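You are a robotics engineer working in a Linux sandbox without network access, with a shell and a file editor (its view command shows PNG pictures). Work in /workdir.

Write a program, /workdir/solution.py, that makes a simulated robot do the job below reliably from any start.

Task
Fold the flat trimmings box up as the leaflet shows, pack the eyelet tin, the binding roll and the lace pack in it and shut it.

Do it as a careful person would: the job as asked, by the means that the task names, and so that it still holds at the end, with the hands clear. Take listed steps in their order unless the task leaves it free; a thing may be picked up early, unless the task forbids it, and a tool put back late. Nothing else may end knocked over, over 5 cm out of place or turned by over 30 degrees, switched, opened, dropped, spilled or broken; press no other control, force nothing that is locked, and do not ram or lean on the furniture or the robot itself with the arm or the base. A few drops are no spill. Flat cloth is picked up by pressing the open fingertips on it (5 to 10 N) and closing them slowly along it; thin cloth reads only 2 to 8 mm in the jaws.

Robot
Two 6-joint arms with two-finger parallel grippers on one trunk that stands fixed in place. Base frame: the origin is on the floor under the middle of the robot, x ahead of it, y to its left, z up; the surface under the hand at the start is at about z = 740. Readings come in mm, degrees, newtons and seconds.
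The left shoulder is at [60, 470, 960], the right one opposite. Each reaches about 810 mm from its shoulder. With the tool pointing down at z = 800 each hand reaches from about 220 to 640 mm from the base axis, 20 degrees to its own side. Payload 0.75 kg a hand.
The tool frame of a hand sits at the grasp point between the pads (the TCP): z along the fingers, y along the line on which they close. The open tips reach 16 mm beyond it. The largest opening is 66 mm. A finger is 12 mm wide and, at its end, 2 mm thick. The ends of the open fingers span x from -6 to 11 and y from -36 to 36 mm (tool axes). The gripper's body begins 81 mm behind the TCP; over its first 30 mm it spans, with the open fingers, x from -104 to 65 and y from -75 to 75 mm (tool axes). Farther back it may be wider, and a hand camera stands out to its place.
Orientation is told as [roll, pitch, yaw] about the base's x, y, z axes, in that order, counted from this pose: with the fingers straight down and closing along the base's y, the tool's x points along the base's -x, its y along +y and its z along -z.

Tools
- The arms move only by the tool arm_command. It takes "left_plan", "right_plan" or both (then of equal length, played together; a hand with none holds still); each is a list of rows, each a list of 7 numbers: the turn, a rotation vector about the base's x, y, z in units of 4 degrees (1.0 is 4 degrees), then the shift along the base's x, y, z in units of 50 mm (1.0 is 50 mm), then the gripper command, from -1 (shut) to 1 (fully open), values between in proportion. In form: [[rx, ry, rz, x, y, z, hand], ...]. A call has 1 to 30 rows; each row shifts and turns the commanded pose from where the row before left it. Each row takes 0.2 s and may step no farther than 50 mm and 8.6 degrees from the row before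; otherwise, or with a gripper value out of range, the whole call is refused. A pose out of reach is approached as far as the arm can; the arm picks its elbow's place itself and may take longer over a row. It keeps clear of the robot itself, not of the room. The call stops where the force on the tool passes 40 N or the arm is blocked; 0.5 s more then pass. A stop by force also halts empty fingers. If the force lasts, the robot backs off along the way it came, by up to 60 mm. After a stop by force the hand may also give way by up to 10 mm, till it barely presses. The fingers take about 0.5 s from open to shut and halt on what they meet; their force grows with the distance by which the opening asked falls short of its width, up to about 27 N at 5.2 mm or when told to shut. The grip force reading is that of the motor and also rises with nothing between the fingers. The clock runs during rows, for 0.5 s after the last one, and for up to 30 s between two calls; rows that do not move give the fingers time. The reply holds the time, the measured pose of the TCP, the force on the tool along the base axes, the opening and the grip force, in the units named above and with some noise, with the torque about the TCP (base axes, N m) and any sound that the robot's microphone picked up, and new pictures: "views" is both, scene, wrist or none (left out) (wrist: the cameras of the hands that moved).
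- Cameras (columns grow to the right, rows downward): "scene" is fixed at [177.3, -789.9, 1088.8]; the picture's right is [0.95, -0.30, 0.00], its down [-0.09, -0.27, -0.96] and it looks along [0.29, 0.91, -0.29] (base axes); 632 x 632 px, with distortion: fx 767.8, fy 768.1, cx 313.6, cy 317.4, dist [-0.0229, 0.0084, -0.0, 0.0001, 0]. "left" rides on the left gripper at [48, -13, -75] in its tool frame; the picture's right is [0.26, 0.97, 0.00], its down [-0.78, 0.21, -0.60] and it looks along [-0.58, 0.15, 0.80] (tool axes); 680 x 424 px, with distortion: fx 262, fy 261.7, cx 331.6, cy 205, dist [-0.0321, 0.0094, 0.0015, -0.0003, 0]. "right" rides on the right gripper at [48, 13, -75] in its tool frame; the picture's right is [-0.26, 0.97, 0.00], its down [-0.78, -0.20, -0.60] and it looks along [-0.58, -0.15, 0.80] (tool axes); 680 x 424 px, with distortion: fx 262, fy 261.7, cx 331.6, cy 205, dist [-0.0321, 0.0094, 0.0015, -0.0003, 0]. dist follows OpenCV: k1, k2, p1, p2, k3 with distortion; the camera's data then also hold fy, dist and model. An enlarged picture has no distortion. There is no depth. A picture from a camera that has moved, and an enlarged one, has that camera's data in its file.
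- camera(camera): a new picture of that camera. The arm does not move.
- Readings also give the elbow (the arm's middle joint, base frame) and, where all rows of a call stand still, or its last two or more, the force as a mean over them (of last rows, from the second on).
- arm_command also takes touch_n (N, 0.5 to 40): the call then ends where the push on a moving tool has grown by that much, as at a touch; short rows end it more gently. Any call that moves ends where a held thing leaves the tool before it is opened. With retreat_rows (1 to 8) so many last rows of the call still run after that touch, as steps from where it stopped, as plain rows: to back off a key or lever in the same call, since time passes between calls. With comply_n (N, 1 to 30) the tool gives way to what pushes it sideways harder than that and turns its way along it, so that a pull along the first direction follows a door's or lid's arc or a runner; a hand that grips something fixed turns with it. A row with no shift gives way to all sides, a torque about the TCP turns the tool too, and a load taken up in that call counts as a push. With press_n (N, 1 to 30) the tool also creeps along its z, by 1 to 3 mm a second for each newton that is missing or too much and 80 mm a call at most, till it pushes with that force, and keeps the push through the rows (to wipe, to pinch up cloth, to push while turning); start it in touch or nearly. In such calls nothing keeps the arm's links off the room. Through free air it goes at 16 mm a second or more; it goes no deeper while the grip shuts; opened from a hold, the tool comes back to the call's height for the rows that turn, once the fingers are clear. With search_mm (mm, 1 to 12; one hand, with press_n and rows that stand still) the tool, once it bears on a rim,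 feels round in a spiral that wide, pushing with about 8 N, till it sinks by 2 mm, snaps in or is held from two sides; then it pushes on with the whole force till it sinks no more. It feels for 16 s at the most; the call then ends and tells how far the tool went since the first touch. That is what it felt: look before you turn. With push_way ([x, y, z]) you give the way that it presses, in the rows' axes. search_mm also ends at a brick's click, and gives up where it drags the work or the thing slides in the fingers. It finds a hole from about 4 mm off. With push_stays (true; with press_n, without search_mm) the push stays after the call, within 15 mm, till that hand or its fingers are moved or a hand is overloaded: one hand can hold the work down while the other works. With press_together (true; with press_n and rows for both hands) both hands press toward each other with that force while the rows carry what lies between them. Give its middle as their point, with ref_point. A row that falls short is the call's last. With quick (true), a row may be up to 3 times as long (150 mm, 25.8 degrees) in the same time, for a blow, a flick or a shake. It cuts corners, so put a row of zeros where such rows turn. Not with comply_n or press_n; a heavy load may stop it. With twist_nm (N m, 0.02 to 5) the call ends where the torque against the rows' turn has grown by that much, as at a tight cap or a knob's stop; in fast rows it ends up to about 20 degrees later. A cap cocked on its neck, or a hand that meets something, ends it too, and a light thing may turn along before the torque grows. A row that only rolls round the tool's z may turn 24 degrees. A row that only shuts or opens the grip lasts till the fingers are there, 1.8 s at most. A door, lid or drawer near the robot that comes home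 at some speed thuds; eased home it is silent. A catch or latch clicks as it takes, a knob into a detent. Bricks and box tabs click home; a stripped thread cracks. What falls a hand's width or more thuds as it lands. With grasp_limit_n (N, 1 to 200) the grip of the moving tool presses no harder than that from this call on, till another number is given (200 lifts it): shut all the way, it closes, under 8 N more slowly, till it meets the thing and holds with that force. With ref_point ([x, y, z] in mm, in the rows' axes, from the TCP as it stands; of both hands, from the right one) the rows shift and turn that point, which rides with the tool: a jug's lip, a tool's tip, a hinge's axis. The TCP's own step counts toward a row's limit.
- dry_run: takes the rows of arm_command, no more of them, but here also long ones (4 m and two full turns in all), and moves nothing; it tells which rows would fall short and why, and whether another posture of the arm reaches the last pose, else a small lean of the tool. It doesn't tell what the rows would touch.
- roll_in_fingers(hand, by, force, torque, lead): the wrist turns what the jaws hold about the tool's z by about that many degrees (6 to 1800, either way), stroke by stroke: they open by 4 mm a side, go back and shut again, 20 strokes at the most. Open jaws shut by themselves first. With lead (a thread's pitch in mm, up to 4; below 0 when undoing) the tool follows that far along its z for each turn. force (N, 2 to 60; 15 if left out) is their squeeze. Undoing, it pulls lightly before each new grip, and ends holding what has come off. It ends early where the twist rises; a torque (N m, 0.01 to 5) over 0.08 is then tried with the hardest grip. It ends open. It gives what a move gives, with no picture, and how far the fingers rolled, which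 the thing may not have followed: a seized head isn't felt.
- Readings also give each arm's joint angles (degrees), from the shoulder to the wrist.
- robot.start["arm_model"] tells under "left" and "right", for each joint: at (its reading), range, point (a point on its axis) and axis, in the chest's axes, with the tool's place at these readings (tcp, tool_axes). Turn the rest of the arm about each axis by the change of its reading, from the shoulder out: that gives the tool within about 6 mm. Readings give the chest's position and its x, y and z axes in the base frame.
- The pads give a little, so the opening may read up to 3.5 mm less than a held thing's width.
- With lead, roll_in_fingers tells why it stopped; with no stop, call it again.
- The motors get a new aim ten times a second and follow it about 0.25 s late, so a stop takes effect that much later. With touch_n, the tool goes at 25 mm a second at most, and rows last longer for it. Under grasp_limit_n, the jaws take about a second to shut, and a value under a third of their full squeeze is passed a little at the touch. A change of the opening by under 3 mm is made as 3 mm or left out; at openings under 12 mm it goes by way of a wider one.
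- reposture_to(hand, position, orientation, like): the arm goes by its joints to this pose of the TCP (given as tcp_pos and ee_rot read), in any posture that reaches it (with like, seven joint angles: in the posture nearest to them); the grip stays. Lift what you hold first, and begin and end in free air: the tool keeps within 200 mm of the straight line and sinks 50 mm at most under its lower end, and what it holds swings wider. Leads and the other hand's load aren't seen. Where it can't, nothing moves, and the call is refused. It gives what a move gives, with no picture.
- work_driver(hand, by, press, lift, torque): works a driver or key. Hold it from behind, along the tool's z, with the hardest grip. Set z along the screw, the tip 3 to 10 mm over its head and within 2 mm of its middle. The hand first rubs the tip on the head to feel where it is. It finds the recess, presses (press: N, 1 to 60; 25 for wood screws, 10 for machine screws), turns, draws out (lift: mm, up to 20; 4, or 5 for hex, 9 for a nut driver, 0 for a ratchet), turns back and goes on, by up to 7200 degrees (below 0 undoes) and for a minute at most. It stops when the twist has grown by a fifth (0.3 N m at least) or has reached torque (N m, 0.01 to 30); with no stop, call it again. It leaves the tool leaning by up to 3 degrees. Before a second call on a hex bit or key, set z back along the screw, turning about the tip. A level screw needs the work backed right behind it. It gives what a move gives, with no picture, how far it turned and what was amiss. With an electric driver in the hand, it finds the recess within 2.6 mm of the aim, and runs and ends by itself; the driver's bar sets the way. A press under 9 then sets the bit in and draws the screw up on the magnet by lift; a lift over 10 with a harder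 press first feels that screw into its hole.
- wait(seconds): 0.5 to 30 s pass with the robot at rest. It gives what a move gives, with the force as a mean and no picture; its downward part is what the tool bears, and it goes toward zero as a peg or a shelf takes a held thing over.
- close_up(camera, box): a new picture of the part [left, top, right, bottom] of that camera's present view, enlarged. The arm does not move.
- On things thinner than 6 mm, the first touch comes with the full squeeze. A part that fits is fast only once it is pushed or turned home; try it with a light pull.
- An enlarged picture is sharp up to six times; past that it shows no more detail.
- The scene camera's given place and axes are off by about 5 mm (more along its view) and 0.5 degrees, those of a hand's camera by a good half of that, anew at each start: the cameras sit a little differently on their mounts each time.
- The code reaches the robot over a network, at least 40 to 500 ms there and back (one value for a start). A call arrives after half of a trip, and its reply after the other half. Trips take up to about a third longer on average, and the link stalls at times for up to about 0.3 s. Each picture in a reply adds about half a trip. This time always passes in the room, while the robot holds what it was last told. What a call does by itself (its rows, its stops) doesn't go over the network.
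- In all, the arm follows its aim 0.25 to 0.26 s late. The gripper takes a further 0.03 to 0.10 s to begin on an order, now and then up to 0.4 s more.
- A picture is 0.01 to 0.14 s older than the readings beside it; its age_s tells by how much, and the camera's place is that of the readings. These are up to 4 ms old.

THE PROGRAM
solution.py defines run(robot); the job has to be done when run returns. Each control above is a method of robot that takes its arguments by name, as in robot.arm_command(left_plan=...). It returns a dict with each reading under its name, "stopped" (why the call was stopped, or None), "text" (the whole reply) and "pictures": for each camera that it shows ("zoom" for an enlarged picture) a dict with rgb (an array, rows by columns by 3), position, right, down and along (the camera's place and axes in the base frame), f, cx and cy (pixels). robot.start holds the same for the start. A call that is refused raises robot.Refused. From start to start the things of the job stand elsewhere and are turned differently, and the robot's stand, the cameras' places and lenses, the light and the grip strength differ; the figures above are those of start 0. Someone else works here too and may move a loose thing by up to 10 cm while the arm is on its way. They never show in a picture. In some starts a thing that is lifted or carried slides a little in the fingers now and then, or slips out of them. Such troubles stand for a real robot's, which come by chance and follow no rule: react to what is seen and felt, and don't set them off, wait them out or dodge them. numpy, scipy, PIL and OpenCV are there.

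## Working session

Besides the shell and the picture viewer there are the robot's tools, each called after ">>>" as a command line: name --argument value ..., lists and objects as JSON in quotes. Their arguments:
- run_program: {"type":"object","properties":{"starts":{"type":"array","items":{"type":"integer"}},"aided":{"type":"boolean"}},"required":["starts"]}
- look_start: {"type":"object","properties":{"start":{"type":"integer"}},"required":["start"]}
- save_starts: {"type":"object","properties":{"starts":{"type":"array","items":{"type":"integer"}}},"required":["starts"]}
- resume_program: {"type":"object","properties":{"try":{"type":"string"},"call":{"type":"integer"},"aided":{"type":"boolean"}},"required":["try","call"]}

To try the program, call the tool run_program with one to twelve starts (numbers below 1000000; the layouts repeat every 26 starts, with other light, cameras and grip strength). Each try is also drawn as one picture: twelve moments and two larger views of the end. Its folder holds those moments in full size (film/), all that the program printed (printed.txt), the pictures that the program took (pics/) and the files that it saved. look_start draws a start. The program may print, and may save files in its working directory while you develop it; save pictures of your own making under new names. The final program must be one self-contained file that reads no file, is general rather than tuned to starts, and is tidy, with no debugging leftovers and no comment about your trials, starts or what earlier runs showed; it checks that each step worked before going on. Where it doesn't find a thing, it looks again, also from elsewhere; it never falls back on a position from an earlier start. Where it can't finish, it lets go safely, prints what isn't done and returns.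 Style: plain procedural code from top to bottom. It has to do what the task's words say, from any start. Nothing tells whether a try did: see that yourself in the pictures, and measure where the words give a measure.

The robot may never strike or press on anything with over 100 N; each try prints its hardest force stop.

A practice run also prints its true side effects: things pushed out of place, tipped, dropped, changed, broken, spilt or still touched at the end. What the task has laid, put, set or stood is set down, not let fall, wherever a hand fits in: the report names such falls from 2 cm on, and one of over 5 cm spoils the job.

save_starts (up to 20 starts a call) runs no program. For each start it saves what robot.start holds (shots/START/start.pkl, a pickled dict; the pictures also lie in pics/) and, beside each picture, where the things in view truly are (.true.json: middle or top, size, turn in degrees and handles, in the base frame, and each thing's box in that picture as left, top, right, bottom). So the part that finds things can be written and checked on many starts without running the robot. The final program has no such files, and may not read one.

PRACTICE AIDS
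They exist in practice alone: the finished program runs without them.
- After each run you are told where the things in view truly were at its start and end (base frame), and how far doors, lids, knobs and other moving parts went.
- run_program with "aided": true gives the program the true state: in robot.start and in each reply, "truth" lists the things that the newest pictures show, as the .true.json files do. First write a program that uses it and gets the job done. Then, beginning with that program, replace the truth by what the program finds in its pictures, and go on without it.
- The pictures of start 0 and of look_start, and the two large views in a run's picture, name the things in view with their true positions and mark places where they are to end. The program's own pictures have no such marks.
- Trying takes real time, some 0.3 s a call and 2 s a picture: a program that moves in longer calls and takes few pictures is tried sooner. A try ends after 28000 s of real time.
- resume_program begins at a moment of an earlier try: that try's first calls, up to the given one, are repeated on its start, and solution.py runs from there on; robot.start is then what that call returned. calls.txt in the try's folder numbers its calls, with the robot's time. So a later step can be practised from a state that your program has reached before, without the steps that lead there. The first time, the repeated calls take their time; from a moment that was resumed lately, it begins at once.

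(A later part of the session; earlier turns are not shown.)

```bash
cd /workdir/dev; cat p1_core.py
```

```text
"""Folds the flat trimmings box, packs the tin, the roll and the lace pack in it and shuts it.

Lengths are in mm, angles in degrees, forces in N. The box frame has its origin on the table under the
middle of the floor panel, u across the box (away from the robot), v toward the lid and z up.
"""
import pickle, time, traceback  #dev
from types import SimpleNamespace

import cv2
import numpy as np
from numpy.linalg import norm
from scipy import ndimage
from scipy.spatial.transform import Rotation

S = SimpleNamespace()  # all that is known about the robot and the work


class Trouble(Exception):
    """A step can't go on as planned."""


# ---------------------------------------------------------------- geometry

UP = np.array([0.0, 0.0, 1.0])
ZERO = np.zeros(3)


def sin(a):
    return np.sin(np.radians(a))


def cos(a):
    return np.cos(np.radians(a))


def unit(v):
    return np.asarray(v, float) / norm(v)


def azimuth(d):
    return np.degrees(np.arctan2(d[1], d[0]))


def wrap(a):
    return (a + 180) % 360 - 180


def turn(x, y, z):
    """Rotation matrix of a rotation vector."""
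    return cv2.Rodrigues(np.radians([x, y, z]))[0]


def turn_between(A, B):
    """Rotation vector that takes orientation A to B."""
    return np.degrees(cv2.Rodrigues(B @ A.T)[0][:, 0])


def rx(a):
    return turn(a, 0, 0)


def ry(a):
    return turn(0, a, 0)


def rz(a):
    return turn(0, 0, a)


def swing(e, a):
    """The level direction e raised by the angle a."""
    return cos(a) * e + sin(a) * UP


def keyframe(table, k):
    """Row k of a table, interpolated between whole numbers."""
    return [np.interp(k, range(len(table)), column) for column in zip(*table)]


# ---------------------------------------------------------------- the arms

HANDS = ("left", "right")
SIDE = {"left": 1, "right": -1}
OTHER = {"left": "right", "right": "left"}
DOWNWARD = np.diag([-1.0, 1.0, -1.0])  # tool axes at orientation [0, 0, 0]
FLANGE = np.array([[0, 0, 1.0], [0, 1, 0], [-1, 0, 0]])
TIP = np.array([2.5, 0, 16])  # between the fingertips, in the tool frame
UPPER_ARM = np.array([59.55, 0, 300])
FOREARM, WRIST = 300.0, 199.7
LOWEST = np.array([-170, -100, 0, -175, 8, -174.0])
HIGHEST = np.array([170, 69, 175, 175, 125, 174.0])
SERVO = np.radians([55, 250, 250, 40, 90, 40.0])  # joint stiffness, N m a degree


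def shoulder(h):
    return np.array([60, 470 * SIDE[h], 960.0])


def forward(h, q):
    """TCP and tool axes at the joint angles q."""
    base = rz(q[0])
    fore = base @ ry(q[1] + q[2] - 90)
    R = fore @ rx(q[3]) @ ry(q[4]) @ rx(q[5]) @ FLANGE
    return shoulder(h) + base @ ry(q[1]) @ UPPER_ARM + FOREARM * fore[:, 0] + WRIST * R[:, 2], R


def inverse(h, tcp, R):
    """Joint angles of a TCP pose; out of reach, the shoulder joint comes out past its end."""
    w = tcp - WRIST * R[:, 2] - shoulder(h)
    upper, d = norm(UPPER_ARM), min(norm(w), 605)
    rise = np.degrees(np.arcsin(w[2] / norm(w)))
    at_shoulder = np.degrees(np.arccos((upper**2 + d**2 - FOREARM**2) / (2 * upper * d)))
    at_wrist = np.degrees(np.arccos((FOREARM**2 + d**2 - upper**2) / (2 * FOREARM * d)))
    q2 = azimuth(UPPER_ARM[::2]) - rise - at_shoulder
    M = (rz(azimuth(w)) @ ry(at_wrist - rise)).T @ R @ FLANGE.T
    return np.array([azimuth(w), q2 + (norm(w) - d) * 9, at_wrist - rise + 90 - q2, azimuth([-M[2, 0], M[1, 0]]),
                     np.degrees(np.arccos(np.clip(M[0, 0], -1, 1))), azimuth([M[0, 2], M[0, 1]])])


def read_joints(h):
    R = Rotation.from_euler("xyz", S.reply[h + "_ee_rot"], degrees=True).as_matrix() @ DOWNWARD
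    return inverse(h, np.array(S.reply[h + "_tcp_pos"]), R)


def opening(h):
    return S.reply[h + "_finger_gap"]


def tip_at(h, q):
    """True place of the fingertips and the tool axes when the joints read q."""
    tcp, R = forward(h, q + S.est[h + " joints"])
    return tcp + R @ TIP, R


def joints_for(h, p, R):
    """What the joints read when the fingertips truly are at p."""
    return inverse(h, p - R @ TIP, R) - S.est[h + " joints"]


def pose(h):
    return tip_at(h, read_joints(h))


def finger(h, e):
    """Inner edge of the fingertip on the side of e."""
    p, R = pose(h)
    return p + R[:, 1] * np.sign(R[:, 1] @ e) * opening(h) / 2


def between(c, R, e, gap):
    """Where the middle of the tips is when the fingertip on the side of e is at c."""
    return c - R[:, 1] * np.sign(R[:, 1] @ e) * gap / 2


def statics(h, q):
    """Lever arms of a force at the tip, and how far weight and friction leave each joint off its command."""
    base = rz(q[0])
    fore = base @ ry(q[1] + q[2] - 90)
    tcp, R = forward(h, q)
    top = shoulder(h)
    elbow = top + base @ ry(q[1]) @ UPPER_ARM
    wrist = elbow + FOREARM * fore[:, 0]
    axes = np.array([UP, base[:, 1], base[:, 1], fore[:, 0], (fore @ rx(q[3]))[:, 1], R[:, 2]])
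    points = np.array([top + base @ ry(q[1]) @ [20, 0, 210], elbow + 170 * fore[:, 0],
                       wrist + R @ [-10, 0, 80], tcp + R @ TIP])
    levers = np.cross(axes, points[:, None] - np.array([top, top, elbow, wrist, wrist, wrist])) / 1000
    weight = -9.81 * (levers[:3, :, 2] * [[0, 0.8, 0, 0, 0, 0], [0, 0.6, 0.6, 0, 0, 0], [1] * 6]).sum(0)
    sag = weight * [0, 0.125, 0.125, 0.6, 0.45, 1.0]
    return levers[3], sag, np.array([0.1, 0.15 + 0.083 * abs(weight[1]), 0.43, 0.17, 0.2, 0.15])


def softness(h):
    """How far the tip gives for each newton, as a matrix."""
    levers = statics(h, read_joints(h))[0]
    return 1000 * levers.T @ np.diag(np.radians(1 / SERVO)) @ levers


def grip(e, lean, t, along=0, flip=1):
    """Tool axes that close along e, the body leaning toward e by lean and toward t by along.

    The camera is on the side of t unless flip is -1."""
    z = -(cos(along) * swing(e, 90 - lean) + sin(along) * t)
    y = swing(e, -lean)
    y = y * np.sign(np.cross(y, z) @ t) * flip
    return np.array([np.cross(y, z), y, z]).T


def reaching(h, p, roll=0):
    """Tool axes that point down at p, leaning toward the shoulder as far as the reach asks for."""
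    d = p - shoulder(h)
    return rz(azimuth(d)) @ ry(-np.clip((norm(d[:2]) - 430) / 6.5, 0, 45)) @ rz(roll) @ DOWNWARD


def corner_rise(R):
    """How far the lowest corner of a shut fingertip lies under the middle of its end."""
    return 6 * abs(R[2, 0]) + 2 * abs(R[2, 1])


# ---------------------------------------------------------------- moving

def call(name, **arguments):
    S.calls += 1  #dev
    try:
        reply = getattr(S.robot, name)(**arguments)
    except S.robot.Refused as refusal:
        S.calls -= 1  #dev
        raise Trouble(f"{name} was refused: {refusal}")
    if "left_tcp_pos" in reply:
        S.reply = reply
    S.clicks += sum(line.count("click") for line in reply["text"].split("\n") if "heard" in line)
    took(reply)  #dev
    return reply


def command_joints(h, q):
    """Brings the hand to a commanded pose that is known exactly."""
    tcp, R = forward(h, q)
    tcp, angles = np.round(tcp), np.round(Rotation.from_matrix(R @ DOWNWARD).as_euler("xyz", degrees=True))
    S.command[h] = inverse(h, tcp, Rotation.from_euler("xyz", angles, degrees=True).as_matrix() @ DOWNWARD)
    as_read = S.command[h] * [-SIDE[h], 1, 1, -SIDE[h], 1, -SIDE[h]]  # the left arm counts its turning joints the other way
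    call("reposture_to", hand=h, position=list(tcp), orientation=list(angles), like=list(np.insert(as_read, 2, 0)))
    S.goal[h], S.bias[h] = [*pose(h), ZERO], np.zeros(6)
    S.lost.discard(h)


def go(paths, step=25, swivel=6, **options):
    """Moves hands together along paths of (tip, axes, opening, force); what is left out or None stays.

    The joints are soft, so each command lies beyond its aim by their sag, friction and load."""
    rows, q, lag = {h: [] for h in paths}, {}, {}
    for h in paths:
        q[h] = read_joints(h)
        levers, sag, play = statics(h, q[h])
        lag[h] = np.clip((S.command[h] - S.bias[h] + sag - q[h] - levers @ S.goal[h][2] / SERVO) / play, -1, 1)
    command, goal, gap = dict(S.command), dict(S.goal), dict(S.gap)
    for points in zip(*paths.values()):
        start = dict(goal)
        for h, point in zip(paths, points):
            given = (*point, None, None, None, None)
            p, R, gap[h], force = [old if new is None else new for old, new in zip((*goal[h][:2], gap[h], goal[h][2]), given)]
            goal[h] = [p, R, force]
        turns = {h: turn_between(start[h][1], goal[h][1]) for h in paths}
        count = max(1, *[int(np.ceil(max(norm(goal[h][0] - start[h][0]) / step, norm(turns[h]) / swivel,
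                                         norm(goal[h][2] - start[h][2]) / 6))) for h in paths])
        for k in range(1, count + 1):
            shift = {}
            for h in paths:
                (p0, R0, f0), (p1, _, f1), t = start[h], goal[h], k / count
                aim, force = joints_for(h, p0 + (p1 - p0) * t, turn(*turns[h] * t) @ R0), f0 + (f1 - f0) * t
                if force[2] < -3.5:
                    before = joints_for(h, p0 + (p1 - p0) * (k - 1) / count, turn(*turns[h] * (k - 1) / count) @ R0)
                    lag[h] = np.clip((aim - before) / 0.12, -1, 1)
                else:
                    lag[h] = np.clip(lag[h] + (aim - q[h]) / 0.12, -1, 1)
                levers, sag, play = statics(h, aim)
                new = aim - sag + play * lag[h] + levers @ force / SERVO + S.bias[h]
                foresee(h, aim, lag[h], force)  #dev
                if (new < LOWEST).any() or (new > HIGHEST).any() or abs(new - command[h]).max() > 90:
                    note("unreachable", new, command[h], [f.name for f in traceback.extract_stack()[-5:-1]])  #dev
                    raise Trouble(f"the {h} hand can't reach that")
                (a, Ra), (b, Rb) = forward(h, command[h]), forward(h, new)
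                shift[h] = np.r_[turn_between(Ra, Rb) / 4, (b - a) / 50]
                q[h], command[h] = aim, new
            parts = max(int(max(norm(d[:3]) / 2.1, norm(d[3:]) / 0.98)) + 1 for d in shift.values())
            for h in paths:
                rows[h] += [[*map(float, shift[h] / parts), float(np.clip(gap[h] / 33 - 1, -1, 1))]] * parts
    S.command, S.goal, S.gap = command, goal, gap
    for i in range(0, len(rows[h]), 30):
        reply = call("arm_command", views="none", **{h + "_plan": rows[h][i:i + 30] for h in paths}, **options)
        short = [f"{key}: {reply[key]}" for key in reply if "out of reach" in key]
        if reply["stopped"] or short:
            for h in HANDS if reply["stopped"] else paths:
                q = read_joints(h)
                S.command[h], S.goal[h], S.bias[h] = q - statics(h, q)[1], [*pose(h), ZERO], np.zeros(6)
                S.lost.add(h)
            note("STOP", reply["stopped"], short)  #dev
            if S.held or "held thing" not in (reply["stopped"] or ""):
                raise Trouble(reply["stopped"] or short[0])
            go({h: [(*goal[h][:2], None, goal[h][2])] for h in HANDS}, step, swivel, **options)  # card has only slid off a finger
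            break
    save()  #dev


def move(h, *path, **options):
    go({h: path}, **options)


def pushing(force):
    """A point of a path that changes only the force."""
    return None, None, None, force


def fingers(gap):
    """A point of a path that changes only the opening."""
    return None, None, gap


STAY = ()


def correct(h):
    """Takes most of the hand's present miss into its next commands."""
    S.bias[h] = S.bias[h] + 0.6 * (joints_for(h, *S.goal[h][:2]) - read_joints(h))


def settle(h, rounds=2):
    for _ in range(rounds):
        if norm(S.goal[h][0] - pose(h)[0]) < 1.2:
            break
        correct(h)
        move(h, STAY)


def glide(h, p):
    """Creeps to p through free air, correcting the miss on the way."""
    start = S.goal[h][0]
    count = int(norm(p - start) / 6) + 1
    for k in range(1, count + 1):
        correct(h)
        move(h, (start + (p - start) * k / count,), step=3)


def follow(h, path, most=6):
    """Leads the tip along a path of (tip, axes, opening, force), pushing harder where it lags in the given plane."""
    extra, plane = ZERO, np.array([way(0, 1), UP])
    for p, R, gap, force in path:
        move(h, (p, R, gap, force + extra), step=5, swivel=4)
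        extra = extra + 0.7 * plane.T @ np.linalg.solve(plane @ softness(h) @ plane.T, plane @ (p - pose(h)[0]))
        extra = extra * min(1, most / norm(extra))
        trace(h, extra)  #dev


def crank(h, place, angles, push=1.0, growth=0.02, most=9):
    """Swings a panel through the angles; place(angle) gives the tip, the tool axes and the way of pushing."""
    last = angles[0]
    for angle in angles:
        p, R, n = place(angle)
        push, last = push + growth * (angle - last), angle
        for _ in range(3):
            move(h, (p, R, None, push * n), step=5)
            lag = (p - pose(h)[0]) @ n
            push = np.clip(push + 0.7 * lag / (n @ softness(h) @ n), 0, most)
            trace(h, angle, push)  #dev
            if lag < 7:
                break
        else:
            if angle < angles[-1] - 30:
                raise Trouble("the panel doesn't give way")
            break
    return push
```

```bash
cd /workdir/dev; cat p2_box.py
```

```text
# ---------------------------------------------------------------- the box

TABLE = 740.0
CARD = 2.9
NEAR, FAR = -1, 1
WHICH = {NEAR: "near ", FAR: "far "}


def cut_blank():
    """Each panel's parent, the middle of its hinge, its outward direction and its outline on the flat blank."""
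    def both(*half):
        return [*half, *[(-u, v) for u, v in reversed(half)]]

    panels = {
        "floor": (None, (0, 0), (0, 1), both((91.5, -69), (91.5, 69))),
        "front wall": ("floor", (0, -69), (0, -1), both((91.7, -112.1), (91.7, -69))),
        "wall top": ("front wall", (0, -112.1), (0, -1), both((88.3, -118.8), (88.5, -112.1))),
        "inner wall": ("wall top", (0, -118.8), (0, -1), both((85.3, -160), (88, -118.8))),
        "back wall": ("floor", (0, 69), (0, 1), both((91.7, 69), (91.7, 112.1))),
        "lid": ("back wall", (0, 112.1), (0, 1), both((87, 112.1), (87, 240.2))),
        "flap": ("lid", (0, 240.2), (0, 1), both((81.8, 240.2), (70.2, 274.8))),
    }
    for s, which in WHICH.items():
        for name, parent, hinge, out, outline in (
            ("side", which + "side", (91.5, 0), (1, 0), [(91.5, -65.7), (134.7, -65.7), (134.7, 65.7), (91.5, 65.7)]),
            ("back ear", which + "side", (113, 65.7), (0, 1),
             [(95, 65.7), (132.6, 65.7), (132.6, 95.6), (122.6, 114.8), (95, 114.8)]),
            ("front ear", which + "side", (113, -65.7), (0, -1),
             [(94.8, -122), (122.5, -122), (132.5, -103.2), (132.5, -65.7), (94.8, -65.7)]),
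            ("wing", "lid", (87, 180), (1, 0),
             [(87, 118), (95.3, 119.1), (106.1, 129.5), (115.9, 143.5), (122.2, 158.4), (122.2, 219.4), (87, 232.7)]),
        ):
            mirrored = [(s * u, v) for u, v in outline][::s]
            panels[which + name] = ("floor" if name == "side" else parent, (s * hinge[0], hinge[1]), (s * out[0], out[1]), mirrored)
    return {name: SimpleNamespace(parent=parent, hinge=np.array([*hinge, CARD / 2]), out=np.array([*out, 0.0]),
                                  outline=np.array(outline, float),
                                  width=((np.array(outline) - hinge) @ out).max())
            for name, (parent, hinge, out, outline) in panels.items()}


PANELS = cut_blank()
FOLDS = [name for name in PANELS if name != "floor"]


def box_axes(box):
    """The box frame; it is mirrored when the lid lies to the right, so that both cases are worked alike."""
    return rz(box[2]) @ np.diag([S.mirror, 1, 1])


def way(u, v, z=0):
    return box_axes(S.est["box"]) @ [u, v, z]


def at(u, v, z=0):
    return np.array([*S.est["box"][:2], TABLE]) + way(u, v, z)


def in_box(p):
    return (p - at(0, 0)) @ box_axes(S.est["box"])


def angle(name):
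    return S.est[name][0]


def frames(est):
    """For each panel the rotation and shift that take a point of the flat blank to its place in the room."""
    placed = {"floor": (box_axes(est["box"]), np.array([*est["box"][:2], TABLE]))}
    for name in FOLDS:
        panel = PANELS[name]
        (R, t), fold = placed[panel.parent], turn(*est[name][0] * np.array([panel.out[1], -panel.out[0], 0]))
        placed[name] = R @ fold, t + R @ (panel.hinge - fold @ panel.hinge)
    return placed


def cover(step):
    """Points spread over the faces and rims of each panel."""
    points = {}
    for name, panel in PANELS.items():
        outline = panel.outline.astype(np.float32)
        low, high = outline.min(0), outline.max(0)
        grid = [(u, v) for u in np.arange(low[0] + step / 2, high[0], step) for v in np.arange(low[1] + step / 2, high[1], step)
                if cv2.pointPolygonTest(outline, (float(u), float(v)), False) > 0]
        for a, b in zip(outline, np.roll(outline, -1, 0)):
            grid += list(np.linspace(a, b, int(norm(b - a) / step) + 2)[:-1])
        points[name] = np.c_[grid, np.full(len(grid), CARD / 2)]
    return points


COVER = cover(18)


def box_points():
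    return np.concatenate([COVER[name] @ R.T + t for name, (R, t) in frames(S.est).items()])


# ---------------------------------------------------------------- keeping clear

TRUNK = 183, 836  # x of its front and z of its top
FINGER_BALLS = np.array([(2.5, 2, 12, 5), (0, 7, -10, 11), (-4, 12, -35, 17), (-6, 15, -62, 20)])
BODY_BALLS = np.array([(0, y, -95, 23) for y in (-56, -28, 0, 28, 56)] + [
    (-80, 0, -112, 31), (-40, 0, -128, 18), (0, 0, -135, 34), (0, 0, -170, 32), (0, 0, -200, 30)])


def balls(h, p, R, gap):
    """Spheres (x, y, z, radius) that hold the hand and forearm; the first eight are the fingers."""
    opened = FINGER_BALLS + [0, gap / 2, 0, 0]
    hand = np.r_[opened, opened * [1, -1, 1, 1], BODY_BALLS, [(50, -13 * SIDE[h], -80, 20)]]
    hand[:, :3] = (hand[:, :3] - TIP) @ R.T + p
    q = joints_for(h, p, R)
    elbow, wrist = shoulder(h) + rz(q[0]) @ ry(min(q[1], 90)) @ UPPER_ARM, hand[-2, :3]
    return np.r_[hand, [np.r_[wrist + (elbow - wrist) * t, 28] for t in (0.15, 0.3, 0.5, 0.7)]]


def apart(A, B):
    """Least distance between spheres A and the spheres or points B."""
    return (norm(A[:, None, :3] - B[:, :3], axis=2) - A[:, 3:] - (B[:, 3] if B.shape[1] > 3 else 0)).min()


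NOBODY = np.zeros((1, 4))


def other_balls(h):
    return balls(OTHER[h], *S.goal[OTHER[h]][:2], S.gap[OTHER[h]])


def room(h, p, R, gap=0, other=None):
    """How comfortably a pose lies within the joints' ranges and clear of the other hand, the table and the trunk.

    The elbow is to stay well bent: on a stretched arm the joints' friction reads as a force that stops the hand."""
    q, mine = joints_for(h, p, R), balls(h, p, R, gap)
    if other is None and OTHER[h] not in S.idle:
        other = other_balls(h)
    x, _, z = (mine[8:, :3] - mine[8:, 3:]).T
    return min(65 - q[1], (q[2] - 48) / 4, q[4] - 17, 120 - q[4], 166 - abs(q[5]), 166 - abs(q[3]), z.min() - TABLE - 20,
               np.maximum(x - TRUNK[0], z - TRUNK[1]).min(), 99 if other is None else (apart(mine, other) - 8) / 2)


def choose(options, score, enough=4):
    """The first of the options that scores enough, or else the best."""
    best = None
    for option in options:
        value = score(*option)
        if best is None or value > best[0]:
            best = value, option
        if value >= enough:
            break
    note("choose", best[1], round(best[0], 1)) if best[0] < enough else None  #dev
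    return best[1]


def home(h):
    return np.array([380, 330 * SIDE[h], 950.0])


def travel(h, p, R, gap=None, height=830):
    """Goes up, over by the joints and down to p, clear of the other hand and the box."""
    def raised(p, R, z):
        p = np.r_[p[:2], max(p[2], z)]
        while (q := joints_for(h, p, R))[1] > 64 or q[2] < 58:
            p = p + 6 * unit(shoulder(h) - p + R[:, 2] * WRIST)
        return p

    S.idle.discard(h)
    if OTHER[h] in S.idle and min(apart(balls(h, x, R, 66), other_balls(h)) for x in (p, raised(p, R, height))) < 60:
        travel(OTHER[h], home(OTHER[h]), reaching(OTHER[h], home(OTHER[h])), height=930)
        S.idle.add(OTHER[h])
    if h in S.lost:
        p0, R0 = pose(h)
        move(h, (raised(p0, R0, height), R0, None, ZERO), step=15)
        command_joints(h, joints_for(h, S.goal[h][0] + 10 * UP, R0))
    p0, R0, _ = S.goal[h]
    S.bias[h] = np.zeros(6)
    gap = S.gap[h] if gap is None else gap
    other, box, best = other_balls(h), box_points(), None
    at_home = joints_for(h, home(h), DOWNWARD)
    for back, lift in [(0, 0), (0.1, 0), (0, 40), (0.2, 0), (0.2, 50), (0.4, 0), (0, 90), (0.4, 90), (0.7, 0), (0.7, 110), (1, 110)]:
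        ends = [joints_for(h, raised(x, X, height + lift), X) for x, X in ((p0, R0), (p, R))]
        stops = [ends[0], *[q + back * (at_home - q) * [1, 1, 1, 0, 0, 0] for q in ends], ends[1]]
        path = [tip_at(h, ends[0])]
        for a, b in zip(stops, stops[1:]):
            path += [tip_at(h, q) for q in np.linspace(a, b, int(np.ceil(abs(b - a).max() / 10)) + 1)[1:]]
        spheres = [balls(h, *x, max(gap, S.gap[h])) for x in path]
        free = [apart(x, other) for x in spheres]
        score = min(min(free) - min(25, free[0] - 2, free[-1] - 2), min(apart(x, box) for x in spheres) - 15,
                    min(x[0][2] for x in path) - height + 15)
        if best is None or score > best[0]:
            best = score, path, min(free)
        if score >= 0:
            break
    score, path, free = best
    note("travel", h, round(score), round(free)) if score < 0 else None  #dev
    if min(free, apart(balls(h, p, R, gap), other)) < 0:
        raise Trouble("the hands would meet")
    move(h, (*path[0], None, ZERO), *[(*x, gap) for x in path[1:]], (p, R, gap), STAY, STAY, step=35, swivel=8)
```

```bash
cd /workdir/dev; cat p5_fold.py
```

```text
# ---------------------------------------------------------------- holding and shifting the box

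def lid_hand():
    return HANDS[S.mirror < 0]


def front_hand():
    return HANDS[S.mirror > 0]


def holding_pose(h, p, roll=90):
    R = reaching(h, p, roll * SIDE[h])
    return p + corner_rise(R) * UP, R


def hold(h, u, v, roll=90, force=19):
    """Presses the shut fingertips on a spot of card that lies on the table."""
    p, R = holding_pose(h, at(u, v, CARD), roll)
    travel(h, p + 25 * UP, R, 0)
    move(h, (p,), pushing(-force * UP), step=6)


def lift_off(*hands):
    go({h: [(pose(h)[0], None, None, ZERO), (pose(h)[0] + 25 * UP,)] for h in hands}, step=8)


def pinch_wall(h, p, R, force=0):
    """Takes an upright wall between the fingers and pushes it down with that force."""
    travel(h, p + 45 * UP, R, 30)
    settle(h)
    move(h, (p,), step=8)
    move(h, fingers(0), STAY, STAY, pushing(-force * UP), grasp_limit_n=200)
    if not 1 < opening(h) < 13:
        raise Trouble("the wall was missed")


def release_wall(h):
    move(h, (pose(h)[0], None, None, ZERO), fingers(26), STAY, (pose(h)[0] + 50 * UP,), step=12)


def hold_for(h, spots, options, poses):
    """Holds the box down with the other hand so that this one has room for its poses, and tells the option chosen."""
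    def score(option, spot):
        holder = holding_pose(OTHER[h], at(*spot[:2], CARD), spot[2])
        other = balls(OTHER[h], *holder, 0)
        return min(room(OTHER[h], *holder, other=NOBODY), *[room(h, *x, other=other) for x in poses(*option)])

    option, spot = choose([(option, spot) for option in options for spot in spots], score)
    note("hold_for", option, spot)  #dev
    hold(OTHER[h], *spot)
    return option


def station(x, y):
    """A place of the box where it lies turned so that each hand reaches its own end well."""
    return np.array([x, y * S.mirror, 90 - 60 * S.mirror])


def stations():
    """The places for making the walls, for folding the lid's flaps and for packing."""
    return [station(426, -30), station(max(489, S.front + 210), -82), station(420, -25)]


def shift_to(place):
    shift = place - S.est["box"]
    return np.r_[shift[:2], wrap(shift[2])]


def lies_at(place, slack=1):
    return (abs(shift_to(place)) < slack * np.array([8, 14, 4])).all()


def carried(p, shift):
    """Where a point of the box comes to when the box is shifted and turned."""
    return at(0, 0) + np.r_[shift[:2], 0] + rz(shift[2]) @ (p - at(0, 0))


def drag_blank(place):
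    """Slides the flat blank to a place with a fingertip of each hand; they go a little farther, as the card lags behind."""
    shift, lid, front = shift_to(place), lid_hand(), front_hand()
    goal, shift = S.est["box"] + shift, shift + np.clip(0.3 * shift, [-12, -25, -10], [12, 25, 10])

    def score(lid_spot, front_spot):
        worst = 99
        for t in (0, 0.5, 1):
            a, b = holding_pose(lid, carried(at(*lid_spot, CARD), t * shift)), holding_pose(front, carried(at(*front_spot, CARD), t * shift))
            worst = min(worst, room(lid, *a, other=balls(front, *b, 0)), room(front, *b, other=balls(lid, *a, 0)),
                        (min(a[0][0], b[0][0]) - S.front - 15) / 3)
        return worst

    spots = dict(zip((lid, front), choose([((u, v), (w, -100)) for u, v in ((60, 150), (60, 200), (20, 170), (100, 180), (113, 90))
                                           for w in (0, 40, -40, 70)], score)))
    for h in spots:
        hold(h, *spots[h], force=13)
    start = {h: pose(h)[0] for h in HANDS}
    count = int(max(norm(carried(start[h], shift) - start[h]) for h in HANDS) / 12) + 1
    push = {h: 3 * unit(carried(start[h], shift / 10) - start[h]) for h in HANDS}
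    for k in range(1, count + 6):
        aim = {h: carried(start[h], shift * min(k / count, 1)) for h in HANDS}
        go({h: [(aim[h], holding_pose(h, aim[h])[1], 0, push[h] - 13 * UP)] for h in HANDS}, step=6)
        lag = {h: (aim[h] - pose(h)[0]) * [1, 1, 0] for h in HANDS}
        line = unit(aim["left"] - aim["right"])
        stretch = (lag["left"] - lag["right"]) @ line / 2 * line
        if k >= count and max(norm(lag[h] - SIDE[h] * stretch) for h in HANDS) < 3:
            break
        for h in HANDS:
            force = (push[h] + 0.6 * np.linalg.solve(softness(h), lag[h] - SIDE[h] * stretch)) * [1, 1, 0]
            push[h] = force * min(1, 8 / norm(force))
    lift_off(*HANDS)
    S.est["box"] = goal


def slide_by_wall(place):
    """Slides the box to a place by its front wall or, till that is made, by its far side."""
    shift = shift_to(place)
    if "front wall" in S.fixed:
        h, p, e, t = front_hand(), at(0, -65.7, 25), way(0, -1), way(-1, 0)
    else:
        h, p, e, t = lid_hand(), at(91.5, 10, 20), way(1, 0), way(0, 1)
    R, = choose([(grip(e, 0, t, along, flip),) for along in (20, 25, 15, 30, 10) for flip in (1, -1)],
                lambda R: min(room(h, p, R, 30), room(h, carried(p, shift), rz(shift[2]) @ R, 30)), 6)
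    pinch_wall(h, p, R)
    p, count = np.r_[pose(h)[0][:2], p[2]], int(max(norm(shift[:2]) / 15, abs(shift[2]) / 5)) + 1
    move(h, *[(carried(p, shift * t), rz(shift[2] * t) @ R) for t in np.linspace(0, 1, count + 1)], step=10, swivel=3)
    settle(h)
    S.est["box"] = S.est["box"] + shift
    release_wall(h)


# ---------------------------------------------------------------- folding

def hinge_of(name, aside=0):
    """A point on the hinge of a panel that lies flat, the panel's outward direction and that of its hinge."""
    panel = PANELS[name]
    along = abs(panel.out[[1, 0, 2]])
    return at(*(panel.hinge + aside * along)[:2]), way(*panel.out), way(*along)


def lift_edge(h, hinge, e, t, along, flip, width, tilt):
    """Starts a crease: one fingertip stands behind it while the other takes the panel's edge and rolls it up.

    The jaws are never asked to close so far that the standing fingertip could slide onto the panel."""
    inset = min(12, 58 - width)
    gap = width + inset + 7

    def about(c, lean, span, asked=None):
        R = grip(e, lean, t, along, flip)
        return between(c, R, -e, span), R, asked

    c = hinge - inset * e + (CARD + 6 * sin(along)) * UP
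    high = c + (gap * sin(7) - CARD) * UP
    travel(h, *about(high + 22 * UP, 7, gap, gap))
    move(h, about(high + 5 * UP, 7, gap), step=5)
    settle(h)
    move(h, about(high, 7, gap), pushing(-10 * UP), STAY, STAY, step=3)
    table = finger(h, e)[2]
    move(h, about(c, 2.6, gap), about(c, -2, gap), pushing(-21 * UP), STAY, swivel=2.5)
    c = finger(h, -e)
    level = -2 + np.degrees((finger(h, e)[2] - table) / gap)
    move(h, about(c, level, gap), STAY, swivel=2.5)
    move(h, *[about(c + 0.6 * max(0, d - 7) * e, level + 0.04 * d, gap - min(d, 7 + 0.6 * (d - 7)), gap - d) for d in (3.5, 7, 10.5)],
         STAY, STAY)
    move(h, pushing(-21 * UP - 3 * e), fingers(width - 2), STAY, STAY, grasp_limit_n=13)
    note("lift", h, along, flip, "table", table - TABLE - 6 * sin(along), "level", level, "edge", (finger(h, e) - hinge) @ e - width, "behind", opening(h) - width)  #dev
    c, behind = finger(h, -e), np.clip(opening(h) - width, 0, 15)
    move(h, *[about(c, lean, behind * cos(lean) + np.sqrt(width**2 - (behind * sin(lean)) ** 2)) for lean in np.linspace(0, -tilt, 7)[1:]],
         STAY, swivel=2.5)
    note("gap", opening(h) - width, S.reply[h + "_gripper_force"])  #dev
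    c, gap = finger(h, -e), opening(h) + 8
    move(h, about(c, -tilt, gap, gap), pushing(ZERO), about(c + 15 * swing(-e, 50), -tilt, gap), grasp_limit_n=200)


def start_crease(name, aside, hands):
    hinge, e, t = hinge_of(name, aside)
    width = PANELS[name].width
    options = [(h, s, along, flip) for along in (0, 10, 20, 25, 30) for h in hands for s in (1, -1) for flip in (1, -1)]
    h, s, along, flip = choose(options, lambda h, s, along, flip: min(
        room(h, hinge + 15 * e + z * UP, grip(e, lean, s * t, along, flip), width + 15) for lean, z in ((7, 28), (0, 3), (-36, 16))), 7)
    lift_edge(h, hinge, e, s * t, along, flip, width, 36)
    S.est = folded(S.est, {name: 16})


def bend_over(name, aside, h, spots, top):
    """Gets a fingertip under a raised panel and bends it over to the angle top, from where it springs back."""
    hinge, e, t = hinge_of(name, aside)
    width, gap = PANELS[name].width, 30

    def sweep(a, R):
        n, corner = swing(e, a + 90), 6 * abs(R[2, 0])
        radius = width - np.interp(a, [0, 30, 60], [6, 7, 11])
        return between(hinge + radius * swing(e, a) + CARD / 2 * (UP - n) + corner * abs(n[2]) * UP, R, e, gap), R, n

    def low(r, z, R):
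        return between(hinge + (width + r) * e + (z + 6 * abs(R[2, 0])) * UP, R, e, gap)

    def poses(s, along, flip):
        R = grip(e, 24, s * t, along, flip)
        return [(low(25, 5, R), R, gap)] + [(*sweep(a, R)[:2], gap) for a in (10, 90, top)]

    s, along, flip = hold_for(h, spots, [(s, along, flip) for along in (0, 10, 20, 25, 30, 35) for s in (1, -1) for flip in (1, -1)], poses)
    R, first = grip(e, 24, s * t, along, flip), max(8, angle(name) - 22)
    if first > 12:
        travel(h, sweep(first, R)[0] - 40 * R[:, 2], R, gap)
        move(h, sweep(first, R)[:2], step=8)
    else:
        travel(h, low(25, 14, R), R, gap, height=810)
        move(h, (low(19, 5, R),), step=3)
        glide(h, low(7, 3, R))
        glide(h, low(-5, 3, R))
    push = crank(h, lambda a: sweep(a, R), [first, *[a for a in (18, 30, 45, 60, 75, 90, 105, 118, 130, 140, 150) if first < a < top - 6], top - 5])
    for force in np.arange(push, 19, 1.5):
        p, _, n = sweep(top + 2, R)
        move(h, (p, R, None, force * n), STAY)
        d = finger(h, e) - hinge - (CARD / 2 + 6 * abs(R[2, 0] * n[2])) * UP
        reached = azimuth([d @ e, d[2]]) + np.degrees(CARD / 2 / norm([d @ e, d[2]]))
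        if reached > top:
            break
    note("bent", name, push, force, reached)  #dev
    call("wait", seconds=3)
    rest = 0.62 * (top - 7)
    move(h, *[(*sweep(a, R)[:2], None, ZERO) for a in np.linspace(top - 15, rest - 16, 5)], (sweep(rest - 16, R)[0] + 40 * UP,), step=8)
    S.est = folded(S.est, {name: rest})
    park(h)
    lift_off(OTHER[h])


# The corners of the shut fingertips, and the ways in which the fingers' edges run from them.
SHUT_TIP = np.array([(6 * x, 2 * y, 0) for x in (1, -1) for y in (1, -1)])
SHUT_EDGES = np.array([(0.15 * x, 0.28 * y, -1) for x in (1, -1) for y in (1, -1)])


def fold_ear(s, end):
    """Swings an ear round behind its wall with the shut fingertips, while the other hand holds the box."""
    name, top = WHICH[s] + ("back ear" if end > 0 else "front ear"), 149
    h, out, inward = lid_hand() if end > 0 else front_hand(), way(0, end), way(-s, 0)
    first = min(angle(name), 60) - 16

    def sweep(a, R):
        n = cos(a) * inward - sin(a) * out
        corners, edges = SHUT_TIP @ R.T, SHUT_EDGES @ R.T
        standoff = CARD / 2 + (np.r_[corners, corners + edges * 23 / edges[:, 2:]] @ n).max()
        return at(91.5 * s, 65.7 * end, 15) + (38 if end > 0 else 44) * (cos(a) * out + sin(a) * inward) - standoff * n, R, n

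    def poses(along, lean, flip):
        R = grip(out, lean, -inward, along, flip)
        return [(sweep(first, R)[0] - 40 * R[:, 2], R)] + [sweep(a, R)[:2] for a in (first, 0, 45, 90, 120, top)]

    if end > 0:
        options = [(along, lean, flip) for along, lean in ((20, 15), (20, 20), (17, 20), (25, 15), (14, 23)) for flip in (1, -1)]
        along, lean, flip = hold_for(h, [(-10, -45, 90), (20, -45, 90)], options, poses)
    else:
        def score(option, holder):
            pinch = at(91.5 * s, 36, 20), grip(way(s, 0), 0, way(0, 1), *holder)
            other = balls(OTHER[h], *pinch, 3)
            return min(room(OTHER[h], *pinch, 30, NOBODY), *[room(h, *x, other=other) for x in poses(*option)])

        options = [(along, lean, flip) for along in (20, 10, 0, -10, -20, -25, -30, -35) for lean in (15, 8) for flip in (1, -1)]
        holders = [(along, flip) for along in ((0, 10, 20) if s == NEAR else (15, 25)) for flip in (1, -1)]
        (along, lean, flip), holder = choose([(option, holder) for option in options for holder in holders], score, 2)
        note("ear", along, lean, flip, holder)  #dev
        pinch_wall(OTHER[h], at(91.5 * s, 36, 20), grip(way(s, 0), 0, way(0, 1), *holder), 6)
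        S.est["box"] = S.est["box"] + np.r_[way(in_box(pose(OTHER[h])[0])[0] - 91.5 * s, 0)[:2], 0]
    R = grip(out, lean, -inward, along, flip)
    travel(h, sweep(first, R)[0] - 40 * R[:, 2], R, 0)
    move(h, sweep(first, R)[:2], step=8)
    crank(h, lambda a: sweep(a, R), [*np.arange(first + 14, top - 5, 14), top, top], 0.3, 0.003, 4)
    call("wait", seconds=3)
    move(h, *[(*sweep(a, R)[:2], None, ZERO) for a in (120, 95, 70)], (sweep(70, R)[0] - 45 * R[:, 2],), step=8)
    S.est = folded(S.est, {name: 86})
    park(h)
    if end > 0:
        lift_off(OTHER[h])
    else:
        release_wall(OTHER[h])


def start_wall_top():
    hinge, e, t = hinge_of("wall top", 14)
    lift_edge(front_hand(), hinge, e, -t, 20, 1, PANELS["wall top"].width + PANELS["inner wall"].width, 40)
    S.est = folded(S.est, {"wall top": 13})


# Angles of front wall, wall top and inner wall; how far from the edge the upper finger bears; lean; opening; push down.
FRONT_ROLL = [(0, 45, 4, 15, 45, 0, 0), (15, 62, 6, 13, 42, 0, 0), (45, 65, 6, 12, 40, 10, 0), (65, 70, 8, 12, 38, 30, 0),
              (72, 98, 10, 12, 35, 48, 1), (88, 88, 10, 12, 35, 46, 1), (89, 92, 35, 11, 25, 44, 1), (89, 92, 52, 8, 10, 42, 1),
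              (89, 92, 62, 3, 0, 42, 1)]
FRONT = ("front wall", "wall top", "inner wall")


def roll_front():
    """Rolls the front wall over the ears and pinches the inner wall home till its tabs click."""
    h, e, t, along = front_hand(), way(0, -1), way(-1, 0), 25

    def rolled(front, top, inner, inset, lean, gap, push):
        total, R = front + top + inner, grip(e, lean, t, along)
        n = -swing(e, total + 90)
        edge = at(0, -69, CARD / 2) + 43.1 * swing(e, front) + 6.7 * swing(e, front + top) + 41.2 * swing(e, total)
        c = (edge - inset * swing(e, max(total, 112 - lean)) + 1.8 * n + 2 * np.clip((200 - total) / 60, 0, 1) * e
             + 6 * sin(along) * max(n[2], 0) * UP)
        return between(c, R, -e, gap), R, gap, -push * UP

    now = [max(angle(name), 0) for name in FRONT]
    if sum(now) > 135:
        rows, approach = FRONT_ROLL[4:], [36 * e + 22 * UP, 30 * e + 8 * UP, 15 * e + 7 * UP]
    else:
        later = [row for row in FRONT_ROLL if sum(row[:3]) > sum(now) + 15]
        rows, approach = [(*now, 7, *later[0][4:6], 0), *later], [14 * e + 15 * UP, 9 * e]
    hold(OTHER[h], 0, 35, force=16)
    p, R, gap, _ = rolled(*rows[0])
    travel(h, p + approach[0], R, gap, height=810)
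    move(h, *[(p + offset,) for offset in approach[1:]], step=6)
    follow(h, [rolled(*keyframe(rows, k)) for k in np.arange(0, len(rows) - 0.4, 0.5)])
    move(h, (at(0, -65.7, 9), grip(e, 0, t, along), 42, ZERO))
    for _ in range(4):
        move(h, fingers(0), *[STAY] * 7)
        trace(h, "pinch", S.clicks)  #dev
        if opening(h) < 10:
            seat_tabs(h)
            break
    move(h, fingers(max(30, opening(h) + 8)), STAY, (pose(h)[0] + 60 * UP,), step=10, grasp_limit_n=200)
    S.est = folded(S.est, dict(zip(FRONT, (89, 88, 92))))
    park(h)
    lift_off(OTHER[h])


def seat_tabs(h):
    """Strokes the inner wall down with a light pinch till its tabs click into the floor, and once more."""
    for stroke in range(4):
        p, locked = np.r_[pose(h)[0][:2], TABLE + 22], S.clicks
        move(h, fingers(13), (p,), step=5)
        move(h, fingers(0), STAY, STAY, grasp_limit_n=9)
        move(h, (p - 12 * UP, None, None, -19 * UP), STAY, STAY, pushing(ZERO), step=4)
        trace(h, "dragged", S.clicks)  #dev
        if locked and stroke:
            break


def lid_point(back, lid, r, out=0):
    """A point so far along the lid and so far out from it, at these angles of back wall and lid."""
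    e = way(0, 1)
    return at(0, 69, CARD / 2) + 43.1 * swing(e, back) + r * swing(e, back + lid) + out * swing(e, back + lid - 90)


def sideways_options(alongs):
    return [(s, along, flip) for along in alongs for s in (1, -1) for flip in (1, -1)]


def raise_back():
    """Lifts the lid by its flap to start the back wall's crease, then pushes it upright from behind."""
    h, e = lid_hand(), way(0, 1)

    def by_flap(back, s, along, flip):
        lean = 12 - back / 2
        return lid_point(back, min(back, 8), 128.1) + 14 * swing(e, 90 - lean), grip(e, lean, way(s, 0), along, flip)

    def from_behind(back, s, along, flip):
        lid = min(angle("lid") + (back - angle("back wall")) / 2, 10)
        inset = np.interp(back, [20, 60, 90], [26, 18, 10])
        return lid_point(back, lid, 128.1, 1.5) - inset * swing(e, max(67, back + lid)), grip(e, 45, way(s, 0), along, flip)

    hold(OTHER[h], 0, -30, force=18)
    if angle("back wall") < 14:
        option = choose(sideways_options((0, 10, 20)), lambda *x: min(room(h, *by_flap(back, *x), 34) for back in (0, 20, 40, 58)), 6)
        p, R = by_flap(0, *option)
        travel(h, p - 45 * R[:, 2], R, 34)
        move(h, (p,), step=8)
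        move(h, fingers(0), STAY, STAY)
        if opening(h) < 1:
            raise Trouble("the flap was missed")
        move(h, *[(*by_flap(back, *option), None, 1.5 * swing(e, back)) for back in (5, 10, 20, 30, 40, 50, 58)], step=12)
        move(h, *[(*by_flap(back, *option), None, ZERO) for back in (40, 27)], step=12)
        p, R = by_flap(27, *option)
        move(h, fingers(40), STAY, (p - 45 * R[:, 2],), step=12)
        S.est = folded(S.est, {"back wall": 20})
    else:
        first = angle("back wall")
        option = choose(sideways_options((0, 10, 20, 25)), lambda *x: min(room(h, *from_behind(back, *x)) for back in (first, 65, 90)), 6)
        p, R = from_behind(first, *option)
        travel(h, p + 35 * e, R, 0)
        move(h, (p,), *[from_behind(back, *option) for back in np.linspace(first, 92, 6)[1:]], STAY, STAY, step=8)
        move(h, *[from_behind(back, *option) for back in (80, 65, 50)], (from_behind(50, *option)[0] + 35 * e,), step=12)
        S.est = folded(S.est, {"back wall": 42})
    park(h)
    lift_off(OTHER[h])


# Angles of back wall and lid; how far along the lid the upper finger bears; lean.
LID_SWING = [(70, 6, 100, 45), (85, 10, 70, 45), (90, 18, 50, 45), (90, 35, 50, 42), (90, 52, 56, 34), (90, 66, 58, 30)]


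def shut_lid():
    """Brings the lid over with one hand, then tucks the flap in and presses the lid down with the other."""
    h, front, e = lid_hand(), front_hand(), way(0, 1)

    def round_corner(back, lid, r, lean, s, along, flip):
        R, total = grip(e, lean, way(s, 0), along, flip), back + lid
        c = (lid_point(back, lid, 128.1, 1.5) - (128.1 - r) * swing(e, max(67, total)) + 6 * sin(along) * max(-cos(total), 0) * UP
             + 2 * np.clip((135 - total) / 45, 0, 1) * swing(e, total - 90))
        return between(c, R, -e, 65), R, 65

    now = angle("back wall"), angle("lid")
    rows = [(*now, 105, 45)] + [(back, max(lid, now[1]), *rest) for back, lid, *rest in LID_SWING if back > now[0] + 3 or lid > now[1] + 8]
    R, = choose([(grip(way(-1, 0), lean, -e, along, flip),) for along in (50, 45) for lean in (0, 10, 20) for flip in (1, -1)],
                lambda R: room(front, at(0, -60, 50), R))
    p = at(0, -60, 46 + corner_rise(R))
    travel(front, p + 15 * UP, R, 0)
    settle(front)
    move(front, (p,), pushing(-15 * UP), step=5)
    option = choose([(1, 20, -1)] + sideways_options((0, 10, 20, 25)), lambda *x: min(room(h, *round_corner(*row, *x)) for row in rows), 6)
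    p, R, gap = round_corner(*rows[0], *option)
    travel(h, p + 35 * swing(e, sum(now) - 90), R, gap, height=880)
    move(h, (p,), step=8)
    for k in range(1, len(rows)):
        move(h, *[round_corner(*keyframe(rows, x), *option) for x in (k - 0.5, k)], step=8)
        settle(h, 1)
    move(h, pushing(-2 * UP))
    move(front, (pose(front)[0], None, None, ZERO), (pose(front)[0] + way(0, -50, 30),), step=8)
    S.est = folded(S.est, {"back wall": 90, "lid": 62})
    travel(front, *aimed(front, at(0, -20, 60), 170, 45, 280, 0), 66, height=860)
    if not fit_views([close_view(camera, box_points(), 25) for camera in (front, "scene")], ("lid", "flap")) or angle("lid") < 45:
        raise Trouble("the lid has not come over")
    tuck_flap(front)
    move(h, (S.goal[h][0] + way(0, 40, 40), None, None, ZERO), step=8)
    leave_lid(front)


def leave_lid(h):
    call("wait", seconds=3)
    move(h, pushing(ZERO), (pose(h)[0] + 50 * UP,), step=4)
    S.est = folded(S.est, {"back wall": 87, "lid": 93, "flap": 87})


def press_lid():
    """Presses a lid whose flap is tucked in down flush with the walls."""
    h = front_hand()
    p, R = holding_pose(h, at(0, -38, 45))
    travel(h, p + 45 * UP, R, 0)
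    move(h, (p, None, None, -3 * UP), step=4)
    settle(h)
    leave_lid(h)


def tuck_flap(h):
    """Cups the lid's front edge: the lower finger swings the flap in, the upper one takes the lid down and stays on it."""
    e, t, back, first = way(0, 1), way(-1, 0), angle("back wall"), angle("lid")
    along, gap = 20, 27
    R = grip(-e, 45, t, along)

    def cupped(lid, flap, r):
        total = back + lid + flap
        return between(lid_point(back, lid, 128.1) + r * swing(e, total) + 2.5 * swing(e, total - 90), R, -e, gap), R, swing(e, total + 90)

    p, _, n = cupped(first, angle("flap"), 24)
    travel(h, p - 25 * n, R, gap + 12, height=850)
    move(h, (p - 6 * n,), step=6)
    settle(h)
    push = crank(h, lambda flap: cupped(first, flap, np.interp(flap, [60, 105], [24, 21])), [*np.arange(angle("flap") + 8, 104, 12), 108], 0.5, 0.03, 6)
    for lid in np.linspace(first, 167 - back, 4)[1:]:
        p, _, n = cupped(lid, 108, 21)
        move(h, (p, R, gap, push * n - 1.5 * UP), step=4)
        trace(h, "down", lid)  #dev
    c = finger(h, e)
    for lean, gap in ((30, 29), (15, 37), (-3, 44)):
        R = grip(-e, lean, t, along)
        move(h, (between(c, R, e, gap), R, gap, -2 * UP), swivel=4)
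        trace(h, "off flap", lean)  #dev
    move(h, (between(np.r_[c[:2], TABLE + 47.5], R, e, gap),), STAY, step=3)
    settle(h)
    trace(h, "pressed")  #dev
```

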